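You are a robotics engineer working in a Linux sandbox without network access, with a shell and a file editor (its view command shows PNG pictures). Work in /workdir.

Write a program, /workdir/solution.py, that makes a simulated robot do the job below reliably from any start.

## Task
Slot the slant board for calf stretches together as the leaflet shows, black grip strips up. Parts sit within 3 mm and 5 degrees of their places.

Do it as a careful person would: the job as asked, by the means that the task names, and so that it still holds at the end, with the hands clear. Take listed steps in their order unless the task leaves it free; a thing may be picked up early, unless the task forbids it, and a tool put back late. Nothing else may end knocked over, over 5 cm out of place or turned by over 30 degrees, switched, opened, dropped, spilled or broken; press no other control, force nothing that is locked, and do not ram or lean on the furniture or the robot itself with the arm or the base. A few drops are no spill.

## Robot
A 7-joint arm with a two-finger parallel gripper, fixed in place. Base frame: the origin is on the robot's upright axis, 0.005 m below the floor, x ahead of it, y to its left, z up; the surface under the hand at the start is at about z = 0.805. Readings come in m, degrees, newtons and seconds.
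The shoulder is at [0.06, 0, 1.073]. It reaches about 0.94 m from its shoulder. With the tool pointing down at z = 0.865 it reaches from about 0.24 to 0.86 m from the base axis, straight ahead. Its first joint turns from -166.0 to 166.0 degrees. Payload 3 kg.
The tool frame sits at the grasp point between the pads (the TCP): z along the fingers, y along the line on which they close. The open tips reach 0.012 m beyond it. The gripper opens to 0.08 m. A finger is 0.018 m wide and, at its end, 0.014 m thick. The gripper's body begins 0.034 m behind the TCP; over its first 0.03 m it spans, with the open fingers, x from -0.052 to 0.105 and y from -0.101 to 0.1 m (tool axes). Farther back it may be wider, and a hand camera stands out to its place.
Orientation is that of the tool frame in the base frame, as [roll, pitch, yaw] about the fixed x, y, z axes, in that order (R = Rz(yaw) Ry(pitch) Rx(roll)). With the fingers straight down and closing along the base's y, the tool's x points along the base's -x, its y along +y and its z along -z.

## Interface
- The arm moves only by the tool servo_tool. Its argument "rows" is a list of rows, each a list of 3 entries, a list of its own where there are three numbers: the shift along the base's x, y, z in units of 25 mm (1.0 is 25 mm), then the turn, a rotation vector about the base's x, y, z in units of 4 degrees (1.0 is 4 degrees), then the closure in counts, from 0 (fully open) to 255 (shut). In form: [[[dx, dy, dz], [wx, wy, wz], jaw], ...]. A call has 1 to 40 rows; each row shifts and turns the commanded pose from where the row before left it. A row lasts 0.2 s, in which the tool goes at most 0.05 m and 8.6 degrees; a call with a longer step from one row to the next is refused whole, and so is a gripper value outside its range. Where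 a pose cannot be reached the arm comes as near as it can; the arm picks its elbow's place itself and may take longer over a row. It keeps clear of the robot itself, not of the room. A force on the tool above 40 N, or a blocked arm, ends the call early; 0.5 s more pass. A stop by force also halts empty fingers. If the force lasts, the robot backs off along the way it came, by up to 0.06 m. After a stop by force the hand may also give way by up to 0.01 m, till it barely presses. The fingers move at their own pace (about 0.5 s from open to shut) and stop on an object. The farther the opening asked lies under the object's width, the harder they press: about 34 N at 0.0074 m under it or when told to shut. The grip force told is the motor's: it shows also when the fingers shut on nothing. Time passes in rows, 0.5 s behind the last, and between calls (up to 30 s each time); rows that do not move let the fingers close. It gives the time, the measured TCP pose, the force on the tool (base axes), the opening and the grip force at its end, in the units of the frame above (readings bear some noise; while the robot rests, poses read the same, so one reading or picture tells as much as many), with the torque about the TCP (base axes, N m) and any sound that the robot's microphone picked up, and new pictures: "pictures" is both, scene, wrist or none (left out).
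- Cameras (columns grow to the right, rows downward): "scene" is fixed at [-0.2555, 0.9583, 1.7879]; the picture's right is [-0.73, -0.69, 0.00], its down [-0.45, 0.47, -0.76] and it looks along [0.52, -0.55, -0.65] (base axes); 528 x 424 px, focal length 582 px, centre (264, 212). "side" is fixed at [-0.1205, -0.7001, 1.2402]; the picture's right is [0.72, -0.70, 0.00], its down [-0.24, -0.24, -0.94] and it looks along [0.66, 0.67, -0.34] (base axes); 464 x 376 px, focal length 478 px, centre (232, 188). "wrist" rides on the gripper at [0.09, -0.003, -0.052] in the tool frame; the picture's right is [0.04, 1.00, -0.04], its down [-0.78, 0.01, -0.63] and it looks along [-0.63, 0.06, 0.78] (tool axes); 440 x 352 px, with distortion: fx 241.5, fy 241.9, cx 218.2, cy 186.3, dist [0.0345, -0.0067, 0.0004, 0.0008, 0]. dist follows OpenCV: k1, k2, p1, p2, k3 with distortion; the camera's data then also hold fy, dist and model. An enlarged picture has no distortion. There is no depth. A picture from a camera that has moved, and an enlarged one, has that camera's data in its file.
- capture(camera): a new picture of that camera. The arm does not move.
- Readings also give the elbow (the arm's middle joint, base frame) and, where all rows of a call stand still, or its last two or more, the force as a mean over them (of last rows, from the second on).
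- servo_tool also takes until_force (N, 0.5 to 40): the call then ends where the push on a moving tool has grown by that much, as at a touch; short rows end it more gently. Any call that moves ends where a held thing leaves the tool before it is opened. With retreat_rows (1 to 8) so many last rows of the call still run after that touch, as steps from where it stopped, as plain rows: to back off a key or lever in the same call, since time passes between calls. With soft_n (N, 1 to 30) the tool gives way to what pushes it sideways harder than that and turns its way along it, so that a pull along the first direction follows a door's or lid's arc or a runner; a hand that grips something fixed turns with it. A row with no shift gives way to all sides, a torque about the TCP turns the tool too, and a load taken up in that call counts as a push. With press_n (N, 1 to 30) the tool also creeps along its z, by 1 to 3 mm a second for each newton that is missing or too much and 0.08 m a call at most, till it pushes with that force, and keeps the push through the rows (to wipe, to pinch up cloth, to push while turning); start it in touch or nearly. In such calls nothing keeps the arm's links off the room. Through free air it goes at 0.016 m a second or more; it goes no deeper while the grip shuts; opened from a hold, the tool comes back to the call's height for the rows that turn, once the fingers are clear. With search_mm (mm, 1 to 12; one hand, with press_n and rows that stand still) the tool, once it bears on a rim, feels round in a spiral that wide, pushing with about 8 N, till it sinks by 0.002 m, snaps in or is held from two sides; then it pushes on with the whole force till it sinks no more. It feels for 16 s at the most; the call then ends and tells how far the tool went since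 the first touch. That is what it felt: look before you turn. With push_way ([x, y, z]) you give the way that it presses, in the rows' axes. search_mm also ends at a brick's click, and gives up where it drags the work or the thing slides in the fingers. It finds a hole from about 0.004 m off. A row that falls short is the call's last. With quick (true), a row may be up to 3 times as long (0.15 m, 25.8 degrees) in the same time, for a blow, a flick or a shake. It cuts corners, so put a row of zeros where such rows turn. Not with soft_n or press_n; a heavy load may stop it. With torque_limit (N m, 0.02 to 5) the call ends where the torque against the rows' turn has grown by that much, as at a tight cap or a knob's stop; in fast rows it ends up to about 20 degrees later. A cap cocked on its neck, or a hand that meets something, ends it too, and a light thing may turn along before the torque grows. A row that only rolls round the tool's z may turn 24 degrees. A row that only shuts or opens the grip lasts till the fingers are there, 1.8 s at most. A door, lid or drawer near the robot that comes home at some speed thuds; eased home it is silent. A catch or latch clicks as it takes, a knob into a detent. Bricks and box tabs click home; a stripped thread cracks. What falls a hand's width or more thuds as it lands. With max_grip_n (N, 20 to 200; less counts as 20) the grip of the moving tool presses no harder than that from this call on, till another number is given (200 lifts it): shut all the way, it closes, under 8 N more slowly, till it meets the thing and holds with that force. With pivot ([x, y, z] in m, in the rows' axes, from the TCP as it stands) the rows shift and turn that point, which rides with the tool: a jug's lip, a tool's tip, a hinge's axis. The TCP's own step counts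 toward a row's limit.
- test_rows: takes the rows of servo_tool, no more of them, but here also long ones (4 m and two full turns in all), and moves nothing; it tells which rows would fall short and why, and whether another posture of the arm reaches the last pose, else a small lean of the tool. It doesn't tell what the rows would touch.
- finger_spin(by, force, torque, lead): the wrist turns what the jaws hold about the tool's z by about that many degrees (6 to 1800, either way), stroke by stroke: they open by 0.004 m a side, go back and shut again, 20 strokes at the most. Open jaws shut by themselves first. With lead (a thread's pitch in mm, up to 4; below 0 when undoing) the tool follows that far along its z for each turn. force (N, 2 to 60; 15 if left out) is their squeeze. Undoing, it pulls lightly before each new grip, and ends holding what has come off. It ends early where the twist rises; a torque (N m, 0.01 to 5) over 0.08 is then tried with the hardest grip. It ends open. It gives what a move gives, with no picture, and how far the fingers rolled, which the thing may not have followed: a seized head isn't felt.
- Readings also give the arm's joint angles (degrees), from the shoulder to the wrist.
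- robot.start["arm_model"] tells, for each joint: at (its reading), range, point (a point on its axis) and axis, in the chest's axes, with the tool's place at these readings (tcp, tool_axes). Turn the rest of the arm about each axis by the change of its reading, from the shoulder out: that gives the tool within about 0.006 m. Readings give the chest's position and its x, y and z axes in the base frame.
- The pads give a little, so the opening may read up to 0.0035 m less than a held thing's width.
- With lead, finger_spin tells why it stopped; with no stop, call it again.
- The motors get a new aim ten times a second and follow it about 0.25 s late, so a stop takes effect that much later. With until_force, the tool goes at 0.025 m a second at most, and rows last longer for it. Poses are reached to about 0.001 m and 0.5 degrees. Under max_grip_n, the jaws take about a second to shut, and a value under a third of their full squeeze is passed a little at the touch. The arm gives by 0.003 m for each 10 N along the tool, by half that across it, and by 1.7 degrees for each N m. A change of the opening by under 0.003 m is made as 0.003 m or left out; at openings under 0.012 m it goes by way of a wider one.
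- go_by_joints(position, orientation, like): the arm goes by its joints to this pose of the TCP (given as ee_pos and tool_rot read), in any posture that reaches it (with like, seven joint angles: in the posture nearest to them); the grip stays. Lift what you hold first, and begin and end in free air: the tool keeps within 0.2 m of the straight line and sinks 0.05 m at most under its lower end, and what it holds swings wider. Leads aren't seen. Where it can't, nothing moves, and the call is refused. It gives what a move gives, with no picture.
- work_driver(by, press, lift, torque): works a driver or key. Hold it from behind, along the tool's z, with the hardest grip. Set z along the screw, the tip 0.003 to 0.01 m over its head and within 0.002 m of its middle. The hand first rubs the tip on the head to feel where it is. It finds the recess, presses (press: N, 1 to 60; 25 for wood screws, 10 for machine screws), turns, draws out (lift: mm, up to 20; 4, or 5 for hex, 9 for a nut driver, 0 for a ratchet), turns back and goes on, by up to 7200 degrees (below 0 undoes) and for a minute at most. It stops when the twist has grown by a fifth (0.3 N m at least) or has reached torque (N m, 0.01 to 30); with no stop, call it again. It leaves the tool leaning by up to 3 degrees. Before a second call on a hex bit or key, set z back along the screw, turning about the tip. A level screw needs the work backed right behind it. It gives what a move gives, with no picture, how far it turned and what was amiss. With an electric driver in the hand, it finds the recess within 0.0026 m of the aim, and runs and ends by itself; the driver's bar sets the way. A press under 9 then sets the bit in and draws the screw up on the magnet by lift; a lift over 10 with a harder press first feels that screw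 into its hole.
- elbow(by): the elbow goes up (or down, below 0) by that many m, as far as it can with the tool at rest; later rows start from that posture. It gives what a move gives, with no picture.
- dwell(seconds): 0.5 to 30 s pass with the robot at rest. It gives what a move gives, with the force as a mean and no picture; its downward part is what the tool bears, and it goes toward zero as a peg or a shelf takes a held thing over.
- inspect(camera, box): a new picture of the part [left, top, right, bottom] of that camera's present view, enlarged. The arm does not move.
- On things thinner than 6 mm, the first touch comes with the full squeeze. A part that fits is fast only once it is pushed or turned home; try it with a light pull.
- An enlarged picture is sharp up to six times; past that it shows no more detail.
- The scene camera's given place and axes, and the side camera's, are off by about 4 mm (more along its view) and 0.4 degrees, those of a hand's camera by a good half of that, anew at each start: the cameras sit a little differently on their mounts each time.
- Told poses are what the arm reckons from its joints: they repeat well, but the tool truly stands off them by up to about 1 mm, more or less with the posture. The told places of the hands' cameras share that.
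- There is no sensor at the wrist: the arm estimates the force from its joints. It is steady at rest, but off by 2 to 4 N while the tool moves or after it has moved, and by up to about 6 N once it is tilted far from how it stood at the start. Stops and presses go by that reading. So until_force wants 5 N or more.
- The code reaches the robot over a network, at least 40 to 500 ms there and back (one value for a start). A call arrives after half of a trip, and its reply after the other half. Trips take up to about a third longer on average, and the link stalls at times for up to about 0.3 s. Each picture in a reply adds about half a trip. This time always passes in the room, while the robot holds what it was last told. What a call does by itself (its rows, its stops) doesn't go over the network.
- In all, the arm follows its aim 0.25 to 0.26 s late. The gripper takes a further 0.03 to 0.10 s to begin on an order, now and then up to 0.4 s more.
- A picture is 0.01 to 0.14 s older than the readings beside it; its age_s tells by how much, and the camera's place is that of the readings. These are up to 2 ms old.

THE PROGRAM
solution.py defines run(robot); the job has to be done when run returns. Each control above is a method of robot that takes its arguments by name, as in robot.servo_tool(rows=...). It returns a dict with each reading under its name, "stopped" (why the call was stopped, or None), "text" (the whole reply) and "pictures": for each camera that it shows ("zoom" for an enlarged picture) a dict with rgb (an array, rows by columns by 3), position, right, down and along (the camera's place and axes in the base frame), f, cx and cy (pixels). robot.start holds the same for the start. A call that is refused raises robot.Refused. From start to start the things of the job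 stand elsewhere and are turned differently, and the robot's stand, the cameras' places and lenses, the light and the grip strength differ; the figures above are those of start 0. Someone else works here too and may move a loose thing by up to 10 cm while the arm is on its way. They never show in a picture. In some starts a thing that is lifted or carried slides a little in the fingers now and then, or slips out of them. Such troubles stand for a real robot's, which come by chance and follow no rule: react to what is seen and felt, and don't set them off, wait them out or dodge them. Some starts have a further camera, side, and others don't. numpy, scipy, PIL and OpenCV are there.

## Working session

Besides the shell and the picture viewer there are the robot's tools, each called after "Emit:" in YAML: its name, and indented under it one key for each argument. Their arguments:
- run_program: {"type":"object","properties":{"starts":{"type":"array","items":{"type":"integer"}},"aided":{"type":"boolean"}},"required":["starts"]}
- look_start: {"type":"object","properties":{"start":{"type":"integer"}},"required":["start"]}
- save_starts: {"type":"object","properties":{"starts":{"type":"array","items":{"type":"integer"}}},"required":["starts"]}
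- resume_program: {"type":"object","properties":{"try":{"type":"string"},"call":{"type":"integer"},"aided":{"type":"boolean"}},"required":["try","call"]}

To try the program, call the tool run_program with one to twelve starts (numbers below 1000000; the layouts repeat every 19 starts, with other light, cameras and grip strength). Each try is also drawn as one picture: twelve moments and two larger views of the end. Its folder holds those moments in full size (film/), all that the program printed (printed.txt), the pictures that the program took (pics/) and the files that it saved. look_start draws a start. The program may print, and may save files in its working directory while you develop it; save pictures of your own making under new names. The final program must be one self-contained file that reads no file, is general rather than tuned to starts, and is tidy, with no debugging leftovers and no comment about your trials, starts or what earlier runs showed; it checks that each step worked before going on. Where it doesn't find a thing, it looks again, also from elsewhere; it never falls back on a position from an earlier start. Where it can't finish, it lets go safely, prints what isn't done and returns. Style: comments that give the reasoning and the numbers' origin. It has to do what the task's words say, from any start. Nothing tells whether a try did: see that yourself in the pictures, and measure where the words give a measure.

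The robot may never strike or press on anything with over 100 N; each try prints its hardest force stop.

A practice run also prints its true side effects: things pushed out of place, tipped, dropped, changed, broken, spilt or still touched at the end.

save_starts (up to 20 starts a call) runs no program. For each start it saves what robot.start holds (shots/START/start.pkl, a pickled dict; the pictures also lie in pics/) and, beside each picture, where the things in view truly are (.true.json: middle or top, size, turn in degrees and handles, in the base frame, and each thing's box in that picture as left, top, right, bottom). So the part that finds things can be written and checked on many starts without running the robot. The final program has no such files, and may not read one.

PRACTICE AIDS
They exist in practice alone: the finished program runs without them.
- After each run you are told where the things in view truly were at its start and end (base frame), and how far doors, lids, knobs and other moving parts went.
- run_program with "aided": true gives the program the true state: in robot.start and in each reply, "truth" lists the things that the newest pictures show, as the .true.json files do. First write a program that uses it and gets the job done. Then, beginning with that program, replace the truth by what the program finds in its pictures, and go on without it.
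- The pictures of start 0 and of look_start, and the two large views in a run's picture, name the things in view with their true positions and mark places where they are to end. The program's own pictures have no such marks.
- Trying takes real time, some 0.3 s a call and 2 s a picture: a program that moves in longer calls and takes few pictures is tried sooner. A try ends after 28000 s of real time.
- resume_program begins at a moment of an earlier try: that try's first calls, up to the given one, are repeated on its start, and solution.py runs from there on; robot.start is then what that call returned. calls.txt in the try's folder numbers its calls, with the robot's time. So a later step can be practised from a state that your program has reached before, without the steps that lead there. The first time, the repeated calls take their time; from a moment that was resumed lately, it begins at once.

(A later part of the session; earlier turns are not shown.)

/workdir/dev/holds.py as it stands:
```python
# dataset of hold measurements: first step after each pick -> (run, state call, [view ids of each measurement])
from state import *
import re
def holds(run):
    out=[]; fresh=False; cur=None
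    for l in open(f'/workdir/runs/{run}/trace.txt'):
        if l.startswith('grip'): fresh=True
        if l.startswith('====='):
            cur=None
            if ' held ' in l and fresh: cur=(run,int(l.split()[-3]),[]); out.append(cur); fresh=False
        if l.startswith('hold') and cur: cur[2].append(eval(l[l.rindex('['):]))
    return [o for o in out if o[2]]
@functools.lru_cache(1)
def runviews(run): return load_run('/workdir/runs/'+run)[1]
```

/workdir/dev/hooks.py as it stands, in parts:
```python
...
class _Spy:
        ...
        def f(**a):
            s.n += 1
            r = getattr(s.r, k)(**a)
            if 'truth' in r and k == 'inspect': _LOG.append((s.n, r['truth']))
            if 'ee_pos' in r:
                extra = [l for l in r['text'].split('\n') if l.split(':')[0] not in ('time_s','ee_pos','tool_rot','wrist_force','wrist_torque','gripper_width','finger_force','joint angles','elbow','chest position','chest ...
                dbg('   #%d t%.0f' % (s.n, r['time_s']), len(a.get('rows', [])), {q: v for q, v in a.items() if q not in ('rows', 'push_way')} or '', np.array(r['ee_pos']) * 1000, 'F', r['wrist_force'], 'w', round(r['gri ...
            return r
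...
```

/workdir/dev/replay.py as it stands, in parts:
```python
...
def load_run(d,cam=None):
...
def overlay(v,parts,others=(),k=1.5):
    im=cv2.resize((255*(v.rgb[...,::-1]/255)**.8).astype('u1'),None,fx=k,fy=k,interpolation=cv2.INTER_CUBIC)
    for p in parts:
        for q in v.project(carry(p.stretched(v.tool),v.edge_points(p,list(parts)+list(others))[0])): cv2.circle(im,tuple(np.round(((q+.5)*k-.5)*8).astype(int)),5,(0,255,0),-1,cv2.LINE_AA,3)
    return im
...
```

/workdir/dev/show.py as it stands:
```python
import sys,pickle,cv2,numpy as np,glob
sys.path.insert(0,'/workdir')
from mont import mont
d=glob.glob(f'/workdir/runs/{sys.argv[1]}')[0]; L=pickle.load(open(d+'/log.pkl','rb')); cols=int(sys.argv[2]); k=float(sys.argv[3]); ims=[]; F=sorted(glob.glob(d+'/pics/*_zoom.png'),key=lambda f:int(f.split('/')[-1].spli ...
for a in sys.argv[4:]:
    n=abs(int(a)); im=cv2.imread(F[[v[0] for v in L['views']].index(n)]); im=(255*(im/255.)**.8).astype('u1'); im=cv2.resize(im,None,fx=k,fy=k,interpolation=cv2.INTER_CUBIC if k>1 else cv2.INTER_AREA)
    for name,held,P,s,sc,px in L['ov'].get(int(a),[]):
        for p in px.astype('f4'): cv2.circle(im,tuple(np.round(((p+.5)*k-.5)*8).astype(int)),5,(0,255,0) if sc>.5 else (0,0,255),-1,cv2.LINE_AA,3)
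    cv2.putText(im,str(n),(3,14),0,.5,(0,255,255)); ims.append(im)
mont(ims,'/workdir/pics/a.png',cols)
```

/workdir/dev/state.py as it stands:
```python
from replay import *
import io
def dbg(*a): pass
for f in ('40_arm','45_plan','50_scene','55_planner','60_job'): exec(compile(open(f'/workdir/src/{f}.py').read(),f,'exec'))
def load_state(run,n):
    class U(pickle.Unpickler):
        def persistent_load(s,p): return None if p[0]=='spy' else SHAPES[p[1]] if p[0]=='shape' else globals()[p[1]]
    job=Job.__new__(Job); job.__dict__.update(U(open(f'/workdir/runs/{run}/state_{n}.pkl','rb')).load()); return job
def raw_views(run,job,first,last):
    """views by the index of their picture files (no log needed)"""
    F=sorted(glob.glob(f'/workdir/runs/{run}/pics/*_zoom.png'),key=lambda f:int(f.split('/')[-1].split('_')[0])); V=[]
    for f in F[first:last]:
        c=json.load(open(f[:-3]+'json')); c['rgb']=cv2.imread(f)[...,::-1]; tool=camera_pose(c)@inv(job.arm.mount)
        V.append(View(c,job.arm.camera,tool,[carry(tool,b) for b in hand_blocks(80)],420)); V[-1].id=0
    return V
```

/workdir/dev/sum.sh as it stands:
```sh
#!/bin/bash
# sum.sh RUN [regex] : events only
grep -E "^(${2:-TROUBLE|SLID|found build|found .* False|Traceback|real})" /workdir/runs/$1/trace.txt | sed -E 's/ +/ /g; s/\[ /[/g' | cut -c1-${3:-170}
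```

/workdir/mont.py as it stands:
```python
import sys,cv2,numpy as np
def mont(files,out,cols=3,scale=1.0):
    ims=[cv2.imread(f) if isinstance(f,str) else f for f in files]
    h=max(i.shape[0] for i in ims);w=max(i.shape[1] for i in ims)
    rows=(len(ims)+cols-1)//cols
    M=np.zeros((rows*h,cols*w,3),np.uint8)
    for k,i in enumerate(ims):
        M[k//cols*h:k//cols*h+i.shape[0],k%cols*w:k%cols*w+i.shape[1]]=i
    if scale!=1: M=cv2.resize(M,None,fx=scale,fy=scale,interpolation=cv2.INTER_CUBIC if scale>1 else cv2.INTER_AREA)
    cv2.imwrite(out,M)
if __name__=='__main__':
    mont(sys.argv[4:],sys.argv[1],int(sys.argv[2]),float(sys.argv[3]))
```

```bash
cd /workdir && dev/sum.sh 022_start70 'TROUBLE|SLID|=====|build|found|blocked|grip|close look|track|lowered \[.*\] \[' 150 | sed -n '11,90p'
```

```text
found wedge True 0.61 [686.98 515.9 870.98] 126.25 0.42 35
track tall rib 0.91 [1.31 -0.34 -0.29 -0.18 -0.48 -0.04] [59, 61]
grip tall rib [0. 0. 13. 0. 0. 0.] roll 0 w 12.68 28.68 171.83 [9.2 633.47 892.81 31.81 -0.18 0.28 0. ] None
track tall rib 0.84 [-0.27 0.16 -0.04 -0.01 -0. 0.04] [63]
===== tall rib 0 held 66 cpu 33
build 0.97 [0.08 -0.17 0.03 -0. 0. 0.01] [70, 72]
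===== tall rib 0 85 cpu 47
build 0.9 [0.28 0.04 0.05 -0. 0. -0.04] [87, 89]
===== low rib 1 89 cpu 47
track low rib 0.89 [0.4 -0.24 -0.07 -0.5 0.05 0.07] [91, 93]
grip low rib [0. 0. 13. 0. 0. 180.] roll 0 w 12.68 28.68 205.26 [14.83 600.93 850.83 26.18 0.11 0.16 0. ] None
track low rib 0.93 [-0.2 -0.1 -0.04 -0. -0.01 0.02] [95]
===== low rib 1 held 98 cpu 48
TROUBLE the part has slipped out of the fingers
===== low rib 1 101 cpu 48
found low rib True 0.61 [640.34 153.34 834.06] 41.25 0.65 103
track low rib 0.88 [0.29 -0.2 -1.52 0.33 0.49 -0.09] [111, 113]
grip low rib [0. 0. 13. 0. 0. 180.] roll 0 w 12.68 28.68 206.22 [14.79 600.78 850.19 26.36 0.06 -0.07 0. ] None
track low rib 0.92 [-0.43 0.24 -0.05 -0.01 -0.01 0.02] [115]
===== low rib 1 held 118 cpu 50
TROUBLE the part has slipped out of the fingers
===== low rib 1 121 cpu 50
found low rib True 0.74 [645.87 149.26 833.85] -138.88 15.21 123
track low rib 0.77 [0.53 -0.57 0.75 -0.24 -0.82 -0.45] [131, 133]
grip low rib [0. 0. 13. 0. 0. 0.] roll 0 w 12.68 28.68 172.04 [13.91 606.38 851.72 26.97 13.65 7.21 0. ] None
track low rib 0.89 [-0.07 0.55 -0.08 -0.03 0.03 0.08] [135]
===== low rib 1 held 138 cpu 52
TROUBLE the part has slipped out of the fingers
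===== low rib 1 144 cpu 52
found low rib True 0.5 [449.4 380.59 843.42] -135.52 0.91 146
close look low rib 0.85 154
track low rib 0.83 [-0.06 -0.05 1.12 0.09 0.19 -0.02] [158, 160]
grip low rib [0. 0. 13. 0. 0. 0.] roll 0 w 12.68 28.68 261.99 [44.33 544.7 861.64 0.05 0.01 0.08 0. ] None
track low rib 0.91 [0.2 0.29 -0.01 -0.01 0.01 0.02] [162]
===== low rib 1 held 165 cpu 56
build 0.71 [-0.39 0.29 0.15 -0. -0. 0.07] [169, 171]
===== low rib 1 184 cpu 70
build 0.87 [0.05 -0.14 -0.44 -0. 0. -0.06] [186, 188]
===== wedge 2 188 cpu 70
track wedge 0.78 [0.21 0. 1.02 -0.7 -0.44 0.1 ] [190, 192]
grip wedge [0. -0. 13. 0. 0. 0.] roll 0 w 12.68 28.68 70.97 [41.74 739.27 883.35 -95.48 19.77 -1.86 0. ] None
track wedge 0.94 [-0.14 0.08 0.07 -0. 0.01 -0.01] [194]
===== wedge 2 held 197 cpu 71
build 0.87 [-0.17 0.19 0.01 -0. 0. 0. ] [201, 203]
===== wedge 2 231 cpu 88
build 0.73 [-0.85 -0.91 0.2 0. -0.01 -0.48] [233, 235]
===== wedge 3 235 cpu 89
track wedge 0.85 [0.22 -0.14 -0.85 0.17 -0.1 0.08] [237, 239]
grip wedge [0. -0. 13. 0. 0. 0.] roll -4 w 12.68 28.68 10.15 [41.28 813.08 882.25 -95.72 19.41 -5.48 0. ] None
track wedge 0.89 [-0.11 0.04 0.01 -0.04 0.04 -0.03] [241]
===== wedge 3 held 244 cpu 89
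build 0.82 [-0.11 -0.09 -0.68 0. -0. -0.05] [248, 250]
SLID 0.64 [5.14 0.25 0.7 -0.57 0.2 0.21]
SLID 0.64 [5.18 0.26 0.7 -0.6 0.2 0.21]
TROUBLE the wedge does not go in
===== wedge 3 held 280 cpu 107
SLID 0.38 [5.86 -0.3 1.22 0. 4.23 0.07]
SLID 0.4 [5.95 -0.27 1.21 0.19 4.23 0.2 ]
SLID 0.4 [5.65 -0.44 1.21 -0.02 4.27 -0.09]
SLID 0.46 [-0.58 -0.41 1.71 0.02 4.22 0.07]
build 0.31 [1.48 1.2 2.78 0. 0. 1.25] [287, 289]
found build 0.4 [0.1 2.49 -0.15 0. 0. 1.22]
found build 0.25 [181.58 -8.63 0.81 0. 0.01 175.99]
found build 0.21 [68.92 -134.23 0.71 -0. 0. 92.6 ]
found build 0.2 [75.52 -182.42 0.35 -0. 0. 93.46]
found build 0.28 [198.15 -10.74 -0.71 -0. 0.01 176.13]
found build 0.25 [184.6 3.72 0.12 -0. -0.01 -178.89]
found build 0.2 [71.11 -122.19 0.76 -0. 0. 92.83]
found build 0.31 [163.87 -4.88 -0.94 0. 0.01 174.59]
found build 0.29 [174.62 -6.58 0.12 0. 0.01 174.87]
found build 0.18 [63.5 -122.98 0.44 -0. 0. 91.43]
found build 0.2 [74.56 -174.21 0.29 -0. 0. 92.43]
found build 0.24 [198.58 -3.02 0.48 0. 0.01 177.49]
TROUBLE the base plate has moved
===== wedge 3 held 298 cpu 130
build 0.32 [-0.42 0.2 0.06 0. 0. 0.24] [302, 304]
found build 0.38 [0.13 0.17 -0.39 0. 0. 0.16]
found build 0.24 [191.87 -15.55 -0.09 -0. 0.02 172.65]
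found build 0.22 [64.09 185.53 -0.31 0. -0.01 -90.44]
found build 0.28 [198.79 -7.16 0.35 -0.01 0.02 173.68]
```

View /workdir/runs/022_start70/film.png

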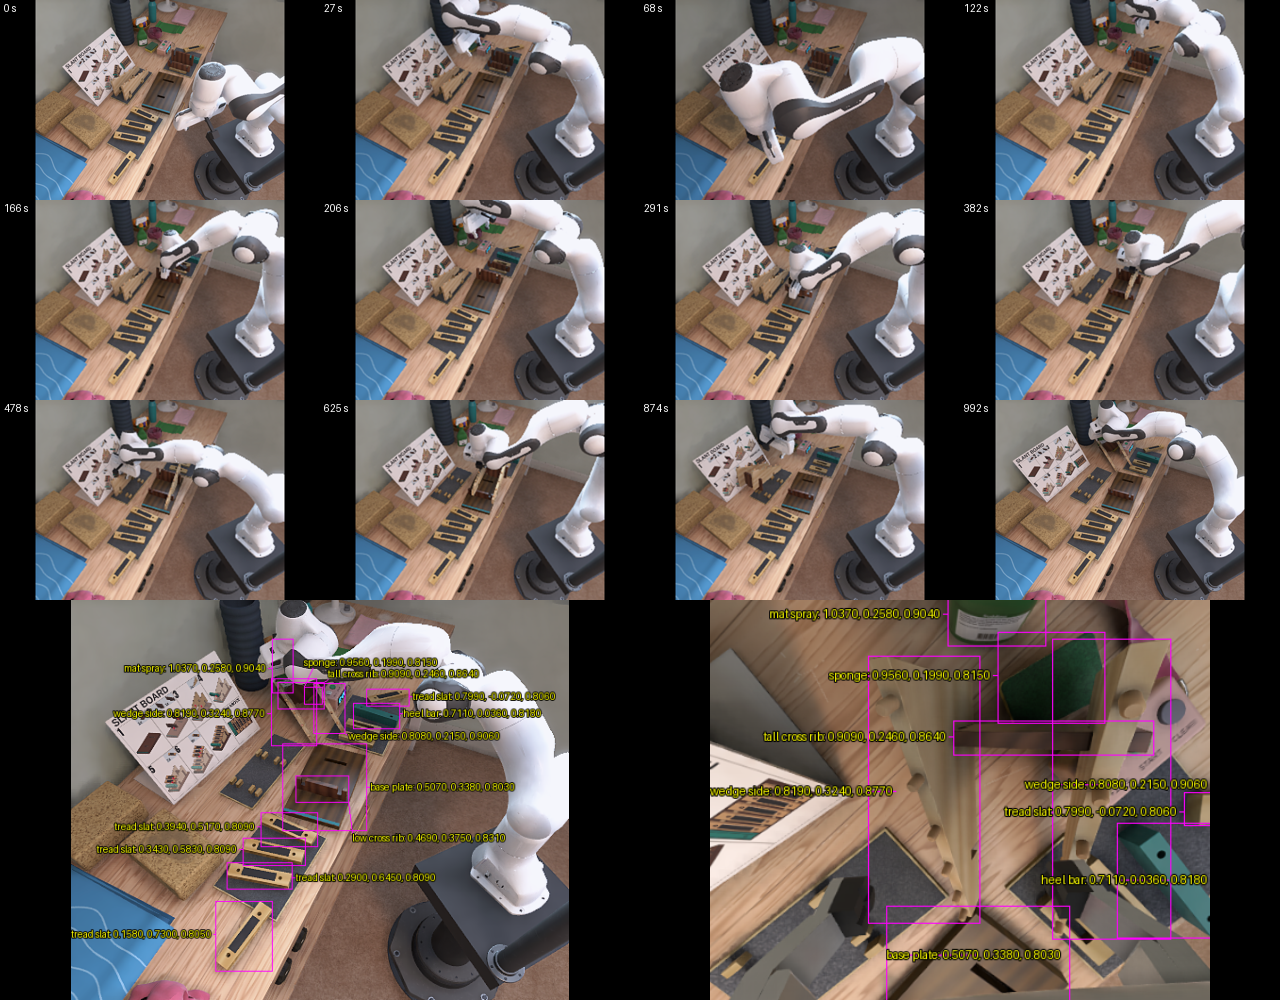

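```bash
cd /workdir && awk '/^===== wedge 2 held/,/^===== wedge 3 held 298/' runs/022_start70/trace.txt | grep -v 'found build' | sed -E 's/ +/ /g; s/\[ /[/g; s/ q \[[^]]*\]//' | cut -c1-175 | grep -vE '^ #(19[89]|20[0-9]|21[0-9]|22[0-9]|23[0-9]) ' | tail -95; cd dev; python3 show.py 022_start70 2 1.5 246 253 254 255
```

```text
 low rib 0.78 [-0.5 -0.6 0.54 -0.11 -0.09 -0.08]
hold 0.52 [0.86, 0.56, 0.44] [3.05 -0.02 -1.42 -0.1 -0.39 0.02] [206, 207, 208]
settled [-0.07 -0.06 91.33 -0.1 -0.31 91.51] aim 91.32 stop 0.0 0.0
stirred [-0.67 0.1 88.86 -0.66 -0.2 88.79] aim 87.82 stop 0.0 0.0
stirred [-0.28 -0.46 44.07 -0.39 0.04 44.74] aim 43.44 stop 0.0 0.0
stirred [-1.03 -0.35 40.77 -1.25 -0.05 42.19] aim 38.92 stop 0.0 0.0
lowered [-1.54 -0.14 30.59 -1.5 0.16 30.27] aim 30.43 stop 0.0 0.0
lowered [-2.82 -0.54 28.23 -2.85 -0.05 28.41] aim 28.32 stop 0.0 0.0
lowered [-2.96 -0.68 26.93 -2.99 0.07 27.11] aim 27.02 stop 0.0 0.0
lowered [-3.69 -0.4 26.33 -3.61 0.35 25.76] aim 26.04 stop 0.0 0.0
lowered [-3.54 -0.7 25.89 -3.39 0.1 24.82] aim 25.36 stop 0.0 0.0
lowered [0.25 -0.61 2.73 0.44 -0.32 1.41] aim 2.07 stop 0.0 0.0
lowered [0.65 -0.97 0.56 0.87 -0.92 -1.01] aim -0.22 stop 0.0 0.0
===== wedge 2 231 cpu 88
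build 0.73 [-0.85 -0.91 0.2 0. -0.01 -0.48] [233, 235]
 tall rib 0.75 [-0.38 0.16 0. 0.34 0.02 -0.33]
 low rib 0.75 [-0.17 -0.65 0.47 -0.01 -0.04 -0.31]
 wedge 0.88 [-0.52 0.39 0.85 -0.06 0. 0.16]
===== wedge 3 235 cpu 89
track wedge 0.85 [0.22 -0.14 -0.85 0.17 -0.1 0.08] [237, 239]
grip wedge [0. -0. 13. 0. 0. 0.] roll -4 w 12.68 28.68 10.15 [41.28 813.08 882.25 -95.72 19.41 -5.48 0. ] None
 #240 t475 8 [677.1 523.6 924.7] F [-1.7, -1.3, 0.1] w 28.7 0.1 lag [-0.6 1.1 0.2] [0.1 0.1 0.2]
track wedge 0.89 [-0.11 0.04 0.01 -0.04 0.04 -0.03] [241]
 #242 t478 9 {'until_force': 9} [671.3 536.8 883.1] F [-0.3, -1.9, 1.0] w 28.7 0.1 lag [0.3 0.4 0.9] [0.2 0.1 0.2]
 #243 t479 2 [671.2 536.6 882.9] F [-1.2, -2.5, 0.8] w 12.8 30.5 lag [0.2 0.2 0.7] [0. 0.1 0.3]
 #244 t480 3 [671. 537.1 911.8] F [0.1, -2.5, -1.5] w 12.8 31.2 lag [-0. 0.6 -0.4] [0.1 0.1 0.2]
===== wedge 3 held 244 cpu 89
 #245 t489 39 [565.9 358.5 1107.7] F [-1.1, -2.5, -2.5] w 12.8 30.6 lag [0.7 0.6 -0. ] [-0. -0.3 -0.2]
hold 0.92 [0.92] [-0.06 0.27 0.3 -0.01 -0.18 -0.01] [246]
 #247 t491 6 [536.2 329.5 1004.3] F [-0.8, -2.6, -2.7] w 12.8 31.3 lag [-0.4 -0. -0.4] [0. -0.1 0.3]
 #249 t492 4 [594.1 385.6 1004.8] F [-0.8, -2.0, -1.3] w 12.8 31.0 lag [0.3 0.1 0.1] [0.1 -0. 0.2]
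build 0.82 [-0.11 -0.09 -0.68 0. -0. -0.05] [248, 250]
 tall rib 0.85 [-0.85 0.06 -0. 0.36 -0.05 -0.36]
 low rib 0.77 [-0.11 -0.48 0.59 0.04 -0.06 -0.46]
 #251 t494 2 [566.3 357.7 1023.3] F [-1.2, -1.8, -3.7] w 12.8 30.9 lag [0.9 0.1 -0.8] [0. 0. -0.1]
 #252 t495 2 [565.4 358. 1005.6] F [0.6, -2.6, -3.4] w 12.8 30.6 lag [0. 0.4 -0.5] [0. -0.1 0.1]
hold 0.45 [0.93, 0.9, 0.26] [0.48 -0.21 -0.67 -0.1 -0.13 -0.24] [253, 254, 255]
SLID 0.64 [5.14 0.25 0.7 -0.57 0.2 0.21]
SLID 0.64 [5.18 0.26 0.7 -0.6 0.2 0.21]
 #256 t514 3 {'until_force': 12} [562.4 362. 996.5] F [-2.1, -2.5, -1.3] w 12.8 30.5 lag [0.5 0.6 0. ] [-0.1 -0. 0. ]
 #257 t516 4 {'until_force': 7} [562.6 361.9 984.4] F [-2.2, -4.0, -1.3] w 12.8 31.0 lag [0.7 0.5 -0.1] [-0.2 -0. -0. ]
settled [0.25 0.76 91.04 0.19 0.75 91.47] aim 91.32 stop 0.0 0.0
 #258 t522 26 [561.9 361.9 981.3] F [-1.4, -4.4, -2.5] w 12.8 31.6 lag [-0. 0.5 0.3] [-0.3 0. -0.2]
stirred [-0.24 0.34 87.94 -0.3 0.03 88.38] aim 87.82 stop 0.0 0.0
 #259 t525 14 {'until_force': 7} [562.1 361.8 940.1] F [-2.3, -5.2, 1.1] w 12.8 31.1 lag [0.2 0.4 0.5] [-0.3 0.1 -0.1]
 #260 t531 26 [560.8 362.7 938.6] F [-2.5, -3.5, 4.6] w 12.8 30.6 lag [-1.1 1.3 2. ] [-0.4 -0.1 -0.1]
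stirred [-1.38 -0.01 44.98 -1.53 -0.08 45.92] aim 43.44 stop 0.0 0.0
 #261 t532 7 {'until_force': 7} [560.3 363.6 935.7] F [-4.8, -2.2, -1.6] w 12.8 31.3 stopped in row 4: the force on the tool changed by as much as was asked; the commanded pos
 #262 t538 26 [560.8 363.1 934.9] F [-5.0, -0.9, 6.2] w 12.8 31.0 lag [0.5 -0.5 4.2] [0.1 -0.2 -0. ]
stirred [-1.57 0.44 41.15 -1.75 0.18 42.34] aim 37.55 stop 0.0 0.0
 #263 t540 28 {'until_force': 7} [560. 364. 932.5] F [-4.4, -1.1, -2.0] w 12.8 31.2 stopped in row 5: the force on the tool changed by as much as was asked; the commanded pose
lowered [-2.77 0.41 38.75 -2.95 0.05 39.94] aim 39.34 stop 0.0 0.0
 #264 t546 26 [561.2 362.3 930. ] F [-2.6, -3.8, -3.1] w 12.8 31.0 lag [1.2 -1.7 -0. ] [0.5 0.2 0.2]
 #265 t548 27 {'until_force': 7} [561.2 362. 923.4] F [-1.0, -2.4, -2.5] w 12.8 31.1 stopped in row 8: the force on the tool changed by as much as was asked; the commanded pos
lowered [-1.39 0. 30.82 -1.24 -0.21 29.76] aim 30.29 stop 0.0 0.0
 #266 t554 26 [561.3 361.7 920.2] F [-2.1, -4.8, -2.2] w 12.8 30.9 lag [0.1 -0.3 -0.7] [-0.3 -0.3 -0. ]
 #267 t555 22 {'until_force': 7} [561.4 362.2 919.3] F [-1.6, -4.0, -0.9] w 12.8 31.0 stopped in row 4: the force on the tool changed by as much as was asked; the commanded po
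lowered [-1. 0.47 26.2 -0.99 0.05 26.13] aim 26.17 stop 0.0 0.0
 #268 t561 26 [561.1 362.4 918.7] F [-2.4, -4.9, 4.0] w 12.8 31.0 lag [-0.3 0.2 1.9] [-0.1 -0.1 0. ]
 #269 t563 19 {'until_force': 9} [561. 362.3 918.5] F [-1.0, -3.9, 0.7] w 12.8 31.8 stopped in row 5: the force on the tool changed by as much as was asked; the commanded pose
lowered [-1.25 0.43 25.27 -1.28 -0.18 25.45] aim 25.36 stop 0.0 0.0
 #270 t569 26 [560.8 362.7 918. ] F [0.6, -2.6, 3.8] w 12.8 31.5 lag [-0.2 0.4 2. ] [-0.2 -0.1 -0. ]
 #271 t570 19 {'until_force': 9} [560.7 362.5 918. ] F [0.2, -2.9, 1.3] w 12.8 31.0 stopped in row 5: the force on the tool changed by as much as was asked; the commanded pose
lowered [-1.51 0.35 24.64 -1.58 -0.26 25.07] aim 24.86 stop 0.0 0.0
 #272 t576 26 [560.7 362.8 917.5] F [0.0, -5.3, 4.3] w 12.8 31.2 lag [-0. 0.3 2. ] [-0.1 0.3 0.1]
 #273 t578 18 {'until_force': 11} [560.8 363.2 917.5] F [0.3, -3.9, 1.3] w 12.8 31.0 stopped in row 5: the force on the tool changed by as much as was asked; the commanded pos
lowered [-2.04 0.38 24.27 -2.06 0.37 24.45] aim 24.36 stop 0.0 0.0
 #274 t583 26 [560.8 362.7 917. ] F [-2.7, -3.4, 5.7] w 12.8 30.8 lag [-0. -0.5 2. ] [0.2 -0.1 -0. ]
 #275 t585 18 {'until_force': 11} [561. 363. 916.9] F [-0.7, -3.1, 0.3] w 12.8 31.8 stopped in row 5: the force on the tool changed by as much as was asked; the commanded pose
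lowered [-1.85 0.51 23.8 -1.84 0.25 23.74] aim 23.77 stop 0.0 0.0
 #276 t591 26 [560.9 362.6 916.4] F [-1.3, -4.4, 5.3] w 12.8 30.9 lag [-0.1 -0.4 2. ] [-0.1 -0.1 0. ]
 #277 t593 18 {'until_force': 11} [561.2 362.7 916.4] F [-0.1, -4.0, 0.9] w 12.8 31.6 stopped in row 6: the force on the tool changed by as much as was asked; the commanded po
lowered [-1.4 0.45 23.17 -1.43 0.19 23.35] aim 23.26 stop 0.0 0.0
 #278 t599 26 [560.8 362.6 916. ] F [-1.0, -4.7, 6.8] w 12.8 30.9 lag [-0.4 -0.1 2.1] [0.1 -0.1 0.1]
 #279 t602 14 [562.6 361.5 991.7] F [-0.7, -1.7, -5.5] w 12.8 30.9 lag [0.7 0.1 -1.3] [0.3 -0.4 -0.1]
TROUBLE the wedge does not go in
 #280 t603 3 [562.5 361.5 991.3] F [-0.7, -1.7, -5.5] w 12.8 31.4 lag [0.6 0.1 -1.7] [0.2 -0.3 -0.2]
===== wedge 3 held 280 cpu 107
 #281 t605 5 [562.5 361. 1066.6] F [-1.8, -1.0, -5.7] w 12.8 31.5 lag [0.6 -0.4 -0.8] [0.2 -0.3 -0.2]
hold 0.68 [0.68] [-0.47 0.06 1.15 -0. -0.64 0. ] [282]
hold 0.23 [0.48, 0.27, 0.16] [0.54 -0.75 -1.03 -0.02 -1.65 0.13] [283, 284, 285]
SLID 0.38 [5.86 -0.3 1.22 0. 4.23 0.07]
SLID 0.4 [5.95 -0.27 1.21 0.19 4.23 0.2 ]
SLID 0.4 [5.65 -0.44 1.21 -0.02 4.27 -0.09]
SLID 0.46 [-0.58 -0.41 1.71 0.02 4.22 0.07]
 #286 t624 4 [533.9 332.9 1004.3] F [-1.2, -2.3, -5.2] w 12.8 30.7 lag [0.7 -0. -0.5] [-0.2 0.1 0.3]
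 #288 t626 4 [590.7 389. 1002.8] F [-0.4, -2.3, -4.3] w 12.8 31.0 lag [0.5 -0. -2. ] [0.1 -0.1 0.3]
build 0.31 [1.48 1.2 2.78 0. 0. 1.25] [287, 289]
 #290 t632 22 [542.4 286.3 1154.5] F [-1.3, -1.6, -3.8] w 12.8 30.9 lag [0.8 -1.2 -1.5] [-0.2 -0. 0.4]
 #292 t634 5 [597.7 320.2 1156.3] F [-2.0, -1.0, -4.8] w 12.8 30.7 lag [0.6 -0. -1.3] [0.1 -0.2 0.1]
 #294 t636 8 [457.4 398.8 1155. ] F [-2.8, -1.5, -4.8] w 12.8 31.2 lag [0.5 -0. -1. ] [-0.1 0. 0.2]
 #296 t638 5 [498.7 440.8 1157.7] F [-2.1, -2.6, -5.4] w 12.8 30.8 lag [0.3 0.6 -0.3] [0. -0.1 -0.1]
TROUBLE the base plate has moved
 #298 t645 3 [498.7 440.7 1157.4] F [-2.3, -2.5, -5.8] w 12.8 31.5 lag [0.2 0.4 -0.5] [0. -0.1 -0. ]
===== wedge 3 held 298 cpu 130
```

View /workdir/pics/a.png

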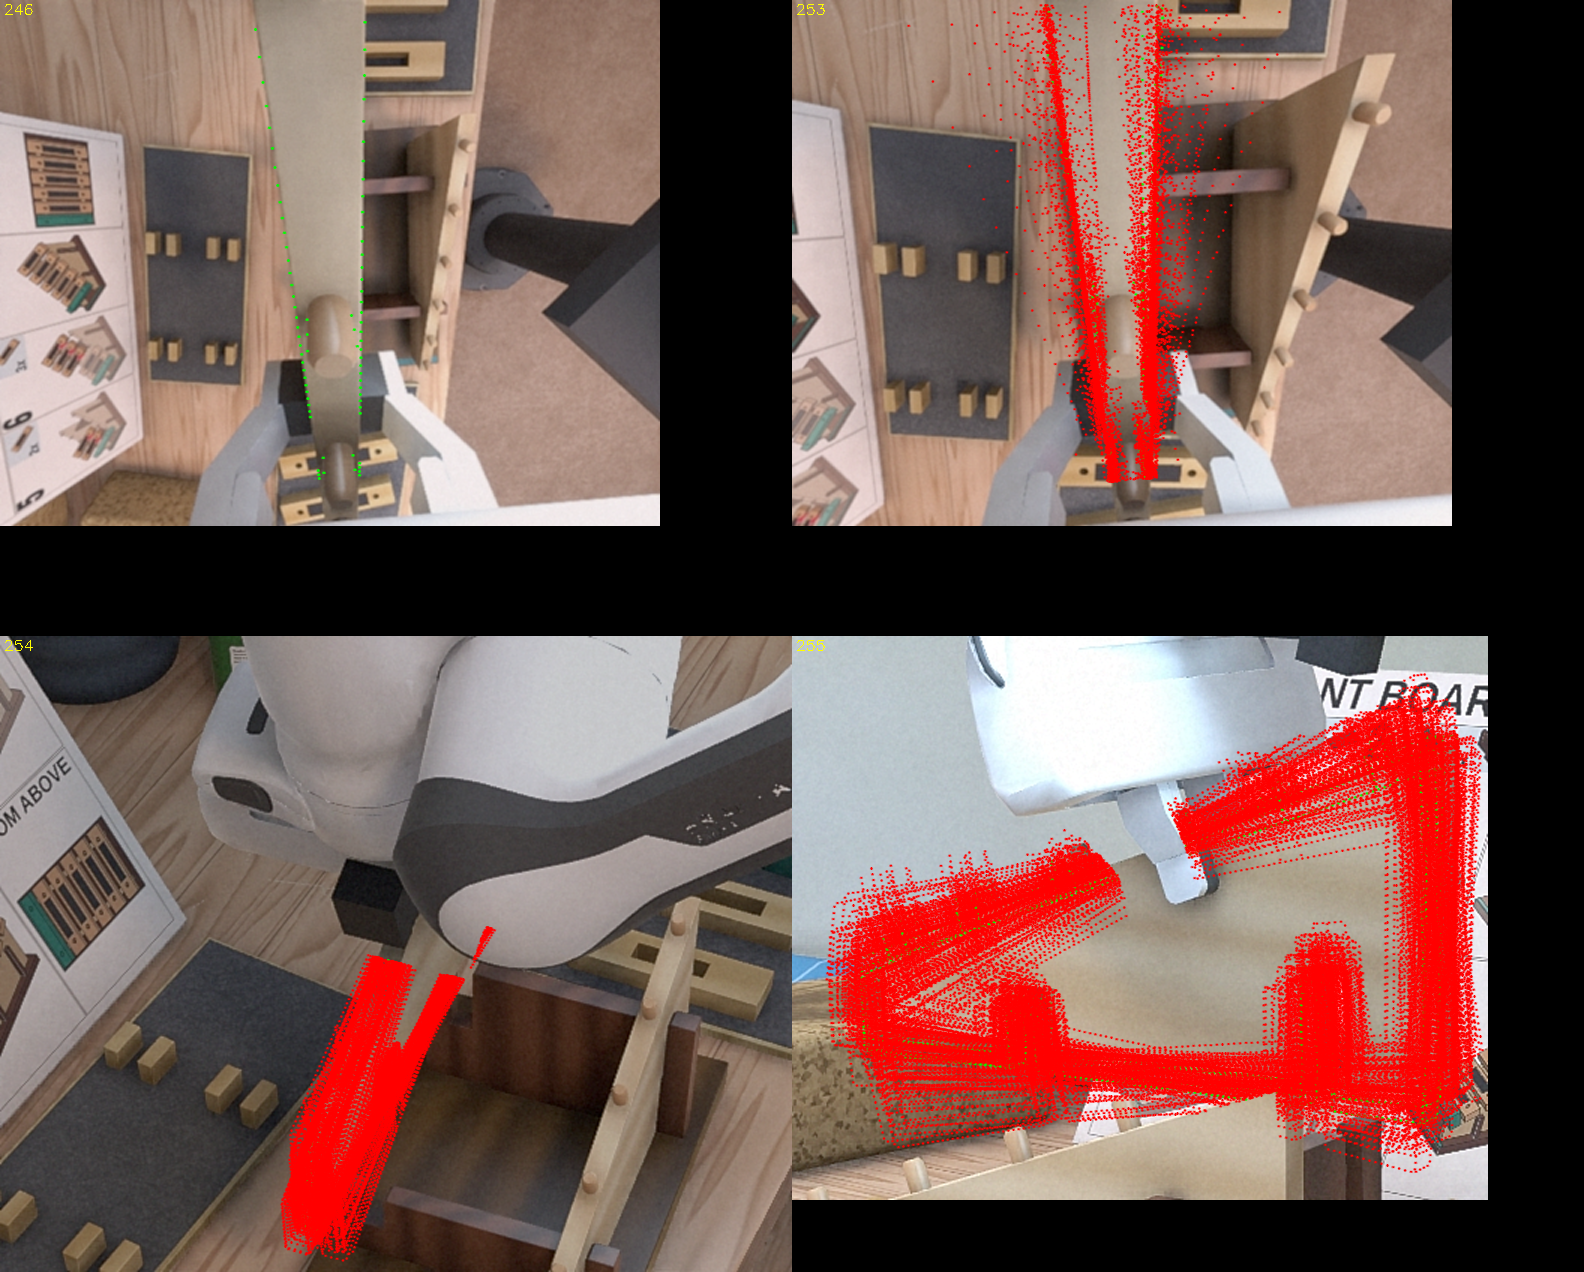

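```bash
cd /workdir && for s in 39 58 61 64 67 70 73 75; do echo $s; dev/sum.sh 022_start$s 'camera'; dev/sum.sh 022_start$s 'hold.*, .*, .*, ' | head -4; done; cd dev; cat > t31.py <<'EOF'
from holds import *
run='022_start70'; L,D,ids,cam=load_run('/workdir/runs/'+run); sc=load_state(run,244).scene; p0=load_state(run,min(int(f.split('_')[-1][:-4]) for f in glob.glob(f'/workdir/runs/{run}/state_*'))).scene.plate
cv2.imwrite('/workdir/pics/a.png',np.hstack([overlay(D[16],[p0],k=1.8),overlay(D[255],[sc.held]+sc.built,k=1.8)]))
EOF
python3 t31.py
```

```text
39
camera scene 0.89 [0.25 -0.66 -1.07 0.18 0.16 -0.2 ] 15
camera side 0.93 [-1.09 0.02 -4.05 -0.06 0.06 -0.03] 16
hold 0.91 [0.78, 0.89, 0.93] [-0.7 -0.11 0.48 -0.08 -0.31 -0.02] [75, 76, 77]
hold 0.9 [0.75, 0.9, 0.89] [0.49 -0.13 0.58 -0.02 0.15 -0.07] [105, 106, 107]
hold 0.89 [0.89, 0.86, 0.9] [-0.62 -0.2 0.11 -0.17 -0.18 -0.07] [136, 137, 138]
hold 0.91 [0.9, 0.87, 0.9] [0.25 0.22 -0.27 -0.07 -0.13 -0.09] [172, 173, 174]
58
camera scene 0.78 [1.01 -0.14 -5.71 0.1 -0.11 0.34] 15
camera side 0.93 [-2.35 -1.6 3.63 -0.19 0.22 -0.01] 16
hold 0.85 [0.88, 0.66, 0.92] [-0.19 0.13 0.25 -0.07 -0.07 0.09] [74, 75, 76]
hold 0.89 [0.86, 0.81, 0.89] [-0.21 -0.02 0.27 0.04 -0.23 0.04] [104, 105, 106]
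hold 0.79 [0.05, 0.92, 0.85] [1.11 -0.39 -0.37 -0.02 0.11 0.05] [136, 137, 138]
hold 0.89 [0.91, 0.81, 0.91] [0.65 -0.72 -0.13 -0.06 -0.06 0.09] [173, 174, 175]
61
camera scene 0.94 [-0.96 -0.22 -9.6 0.07 -0.13 -0.23] 15
camera side 0.91 [3.09 -3.21 3.12 -0.08 -0. -0.14] 16
hold 0.89 [0.7, 0.89, 0.91] [-0.6 0.01 -0.32 -0.03 0.25 0.04] [78, 79, 80]
hold 0.89 [0.81, 0.89, 0.86] [-0.82 -0.32 -0.85 -0.02 0.32 0.05] [108, 109, 110]
hold 0.92 [0.91, 0.86, 0.92] [0.4 -0.22 -0.83 -0.03 -0.04 0.01] [138, 139, 140]
hold 0.9 [0.92, 0.81, 0.92] [-0.35 -0.7 -1.66 0.01 -0.4 -0.04] [174, 175, 176]
64
camera scene 0.94 [0.55 -1.09 -6.31 -0.28 0.43 0. ] 15
camera side 0.89 [-0.9 -1.2 -2.79 -0.04 -0.24 -0.05] 16
hold 0.24 [0.31, 0.21, 0.2] [-0.66 0.96 -0.36 -0.02 0.62 -0.02] [97, 98, 99]
hold 0.88 [0.82, 0.82, 0.88] [0.4 -0.12 1.35 0.38 0.12 -0.06] [147, 148, 149]
hold 0.95 [0.88, 0.93, 0.95] [-0.3 -0.14 -0.77 0.02 -0.14 0.04] [177, 178, 179]
hold 0.96 [0.94, 0.91, 0.96] [0.12 -0.3 -0.44 -0.02 -0.19 0.05] [215, 216, 217]
67
camera scene 0.85 [-0.96 0.36 -3.7 -0.01 0.19 0.01] 15
camera side 0.87 [0.79 -0.58 4.7 0.1 -0.01 0.05] 16
hold 0.88 [0.75, 0.86, 0.9] [-0.73 -0.13 0.72 -0.04 -0.04 0.16] [74, 75, 76]
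hold 0.82 [0.81, 0.75, 0.81] [0.32 -0.26 0.45 0.02 0.26 0.07] [104, 105, 106]
hold 0.89 [0.87, 0.79, 0.9] [1.19 -0.2 0.03 -0.13 0.13 -0.02] [134, 135, 136]
hold 0.9 [0.88, 0.83, 0.91] [-0.01 0.25 -0.8 -0.06 -0.11 -0.02] [170, 171, 172]
70
camera scene 0.91 [-1.81 -0.52 -1.81 0.29 -0.01 0.2 ] 15
camera side 0.62 [-1.35 -0.62 8.82 0.42 0.53 -0.21] 16
hold 0.69 [0.77, 0.88, 0.39] [-1.76 -0.3 0.36 -0.05 0.17 0.04] [75, 76, 77]
hold 0.69 [0.85, 0.75, 0.47] [0.19 -0.54 -0.04 -0.02 0.39 0.01] [174, 175, 176]
hold 0.52 [0.86, 0.56, 0.44] [3.05 -0.02 -1.42 -0.1 -0.39 0.02] [206, 207, 208]
hold 0.45 [0.93, 0.9, 0.26] [0.48 -0.21 -0.67 -0.1 -0.13 -0.24] [253, 254, 255]
73
camera scene 0.96 [-0.17 -0.26 -10.88 0.17 -0.09 0.01] 15
camera side 0.93 [0.31 -0.33 -1.67 0.09 -0.13 0.06] 16
hold 0.92 [0.84, 0.85, 0.93] [-0.08 0.06 0.49 -0.03 0.16 0. ] [74, 75, 76]
hold 0.87 [0.83, 0.84, 0.84] [-0.03 0.11 -0.16 -0.01 0.19 0. ] [105, 106, 107]
hold 0.8 [0.41, 0.92, 0.78] [0.49 -0.62 -0.74 -0.11 -0.29 0.02] [137, 138, 139]
hold 0.82 [0.06, 0.88, 0.94] [1.57 -0.66 -1.11 0.01 -0.19 0.02] [167, 168, 169]
75
camera scene 0.96 [1.11 0.68 -13.69 -0.09 -0.33 -0.08] 15
camera side 0.21 [1.08 -1.67 5.87 -0.14 0.33 0.03] 16
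```

View /workdir/pics/a.png

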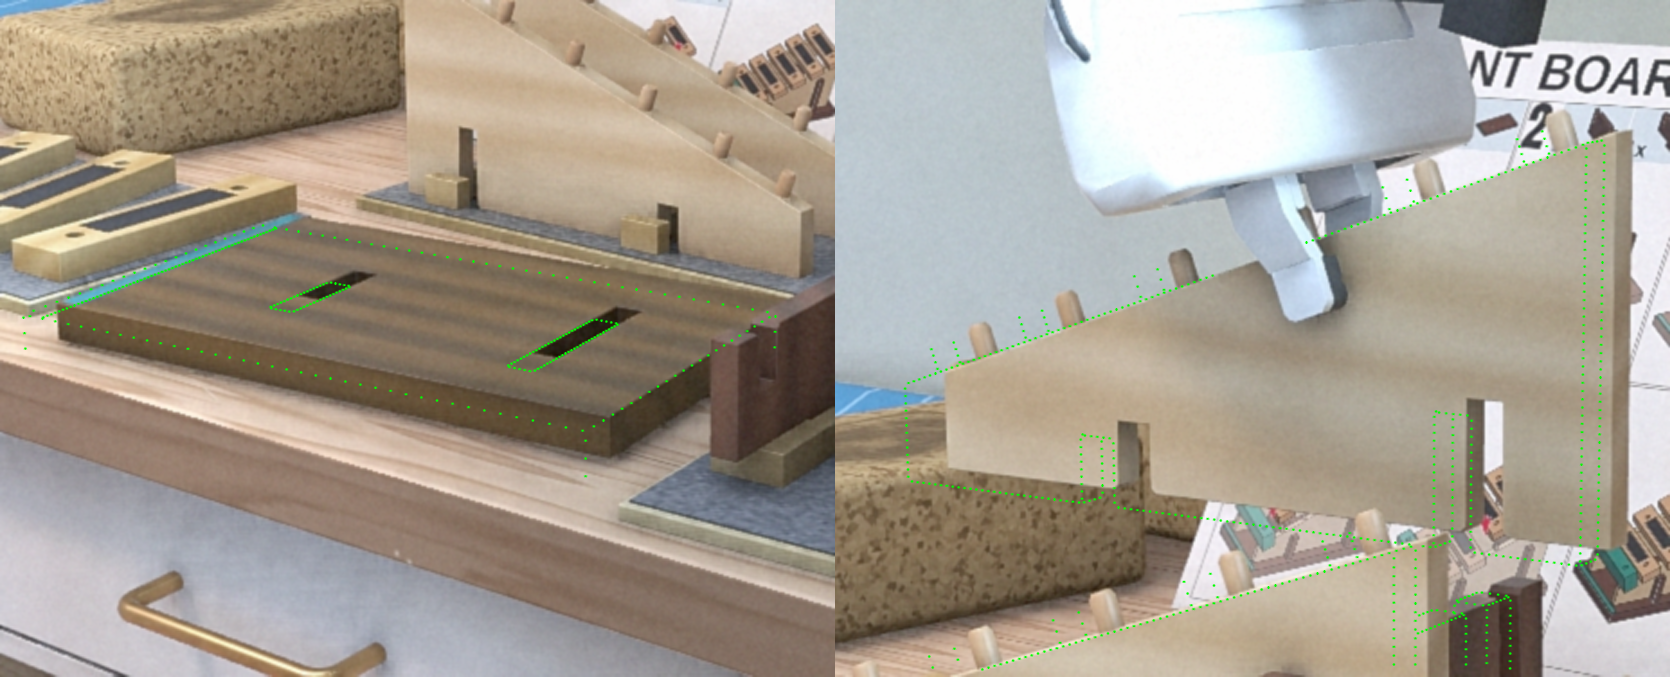

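```bash
cd /workdir && awk '/^===== slat 8 /,0' runs/022_start75/trace.txt | grep -E '^(TROUBLE|SLID|=====|found|grip|close look|track|lowered \[.*\] \[)|stopped in' | sed -E 's/ +/ /g; s/\[ /[/g; s/ q \[[^]]*\]//' | cut -c1-165 | tail -62
```

```text
===== slat 8 473 cpu 109
track slat 0.89 [0.8 -0.53 0.72 1.31 -0.61 -0.1 ] [476, 478]
grip slat [0. 0. -3. 0. 0. 180.] roll 0 w 35.38 51.38 132.08 [6.23 667.69 826.98 -68.65 3.13 1.65 0. ] None
track slat 0.9 [-0.02 -0.26 0.04 -0. -0. -0.05] [480]
===== slat 8 held 483 cpu 110
 #484 t916 26 [488.4 326. 1020.9] F [-0.1, -1.4, -1.8] w 0.0 33.4 heard: thud stopped in row 21: the held thing left the tool; the commanded pose is now the measured
TROUBLE the part has slipped out of the fingers
===== slat 8 486 cpu 110
found slat True 0.7 [511.92 319.25 810.56] 39.31 4.01 488
track slat 0.85 [-1.44 -0.66 0.57 -2.56 -0.06 -0.44] [496, 498]
grip slat [-12. 0. -3. 0. 0. 180.] roll 0 w 35.38 51.38 5.47 [90.2 792.02 826.91 19.09 -1.27 2.36 0. ] None
track slat 0.85 [-0.18 0.25 0.05 0. 0. -0. ] [500]
===== slat 8 held 503 cpu 114
SLID 0.9 [0.45 0.08 1.57 0.04 2.97 0.01]
SLID 0.9 [0.45 0.08 1.58 0.06 2.97 0.02]
SLID 0.9 [0.33 0.08 1.62 -0.03 2.96 0.06]
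SLID 0.9 [0.38 0.09 1.61 0.12 2.95 0.01]
===== slat 8 529 cpu 116
===== slat 9 533 cpu 117
TROUBLE no slat is to be had
===== slat 9 558 cpu 120
track slat 0.87 [-0.68 -0.2 0.94 -1.42 -0.15 0.01] [560, 562]
grip slat [61.62 -0. 2.52 -0. 0. -180. ] roll 0.0 w 35.38 51.38 189.62 [35.59 614.27 816.62 3.65 0.51 0.23 0. ] (array([723., 29., 811.]), array([0., 0., 1.]))
track slat 0.88 [-0.07 -0.12 -0.14 -0. 0.01 -0.06] [564]
 #565 t1042 10 {'until_force': 9} [559.6 357.2 823.5] F [-1.9, -0.5, 1.2] w 51.0 0.1 stopped in row 10: the force on the tool changed by as much as was asked; the co
TROUBLE the fingers met something at the slat
===== slat 9 567 cpu 123
found slat True 0.7 [511.7 318.92 810.85] 39.2 0.68 569
track slat 0.87 [-0.55 -0.59 0.31 -0.12 -0.51 0.02] [577, 579]
grip slat [77.62 -0. 2.52 -0. 0. -180. ] roll 0.0 w 35.38 51.38 174.16 [35.67 630.17 816.35 3.55 0.15 0.12 0. ] (array([723., 9., 811.]), array([0., 0., 1.]))
track slat 0.87 [-0.08 -0.22 -0.07 -0. 0.01 -0.02] [581]
 #582 t1072 10 {'until_force': 9} [572. 367.5 823.3] F [-0.5, -0.5, -1.2] w 51.0 0.1 stopped in row 10: the force on the tool changed by as much as was asked; the co
TROUBLE the fingers met something at the slat
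===== slat 9 584 cpu 128
found slat True 0.71 [512.2 319.17 811. ] 39.21 1.23 586
track slat 0.87 [-1.06 -0.64 0.4 1.17 -0.68 0.01] [594, 596]
grip slat [61.62 -0. 2.52 -0. 0. -180. ] roll 0.0 w 35.38 51.38 189.91 [35.58 614.27 816.62 3.65 0.23 0.15 0. ] (array([723., 29., 811.]), array([0., 0., 1.]))
track slat 0.9 [-0.15 -0.08 -0.08 -0. 0.01 -0.04] [598]
 #599 t1102 10 {'until_force': 9} [559.6 357.6 823.6] F [0.4, -0.3, -1.3] w 51.0 0.1 stopped in row 10: the force on the tool changed by as much as was asked; the co
TROUBLE the fingers met something at the slat
===== slat 9 601 cpu 134
found slat True 0.72 [512.65 318.54 811.03] 38.99 5.6 603
TROUBLE no slat is to be had
===== slat 9 634 cpu 143
TROUBLE no slat is to be had
===== slat 9 659 cpu 149
track slat 0.88 [-0.83 -0.48 1.02 0.88 -0.18 0.16] [661, 663]
grip slat [77.62 -0. 2.52 -0. 0. -180. ] roll 0.0 w 35.38 51.38 173.99 [35.67 630.2 816.62 3.56 0.29 0.17 0. ] (array([723., 29., 811.]), array([0., 0., 1.]))
track slat 0.88 [-0.25 0.06 -0.18 -0. 0.03 -0.03] [665]
 #666 t1205 10 {'until_force': 9} [572.4 367.4 823.6] F [-2.6, -3.0, 4.8] w 51.0 0.1 stopped in row 10: the force on the tool changed by as much as was asked; the co
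TROUBLE the fingers met something at the slat
===== slat 9 668 cpu 152
found slat True 0.69 [512.12 319.25 811.24] 39.21 1.27 670
track slat 0.87 [-1.31 -0.45 -0.06 -0.42 -0.95 0.02] [678, 680]
grip slat [61.62 -0. 2.52 -0. 0. -180. ] roll 0.0 w 35.38 51.38 190.18 [35.58 614.03 816.42 3.64 0.26 0.13 0. ] (array([723., 29., 811.]), array([0., 0., 1.]))
track slat 0.9 [-0.09 -0.03 -0.14 -0. 0.01 -0.01] [682]
 #683 t1236 10 {'until_force': 9} [559.5 357.3 823.8] F [-0.7, -0.1, 1.0] w 51.0 0.0 stopped in row 10: the force on the tool changed by as much as was asked; the co
TROUBLE the fingers met something at the slat
```

View /workdir/runs/022_start75/film.png

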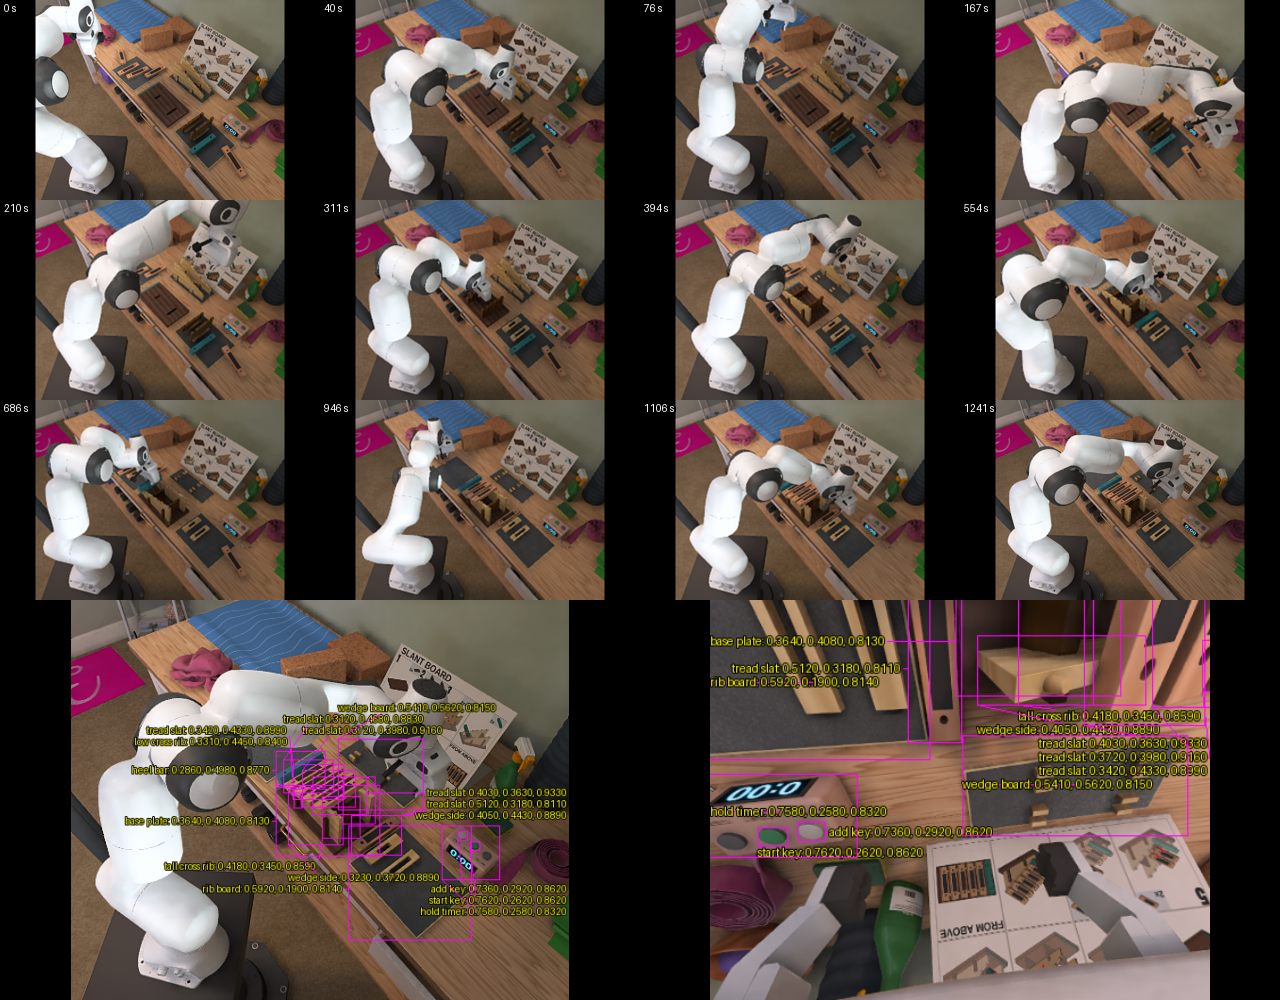

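```bash
cd /workdir/dev && python3 show.py 022_start75 3 1.3 -560 -562 -564 -569 -571 -581
```

```text
(no output)
```

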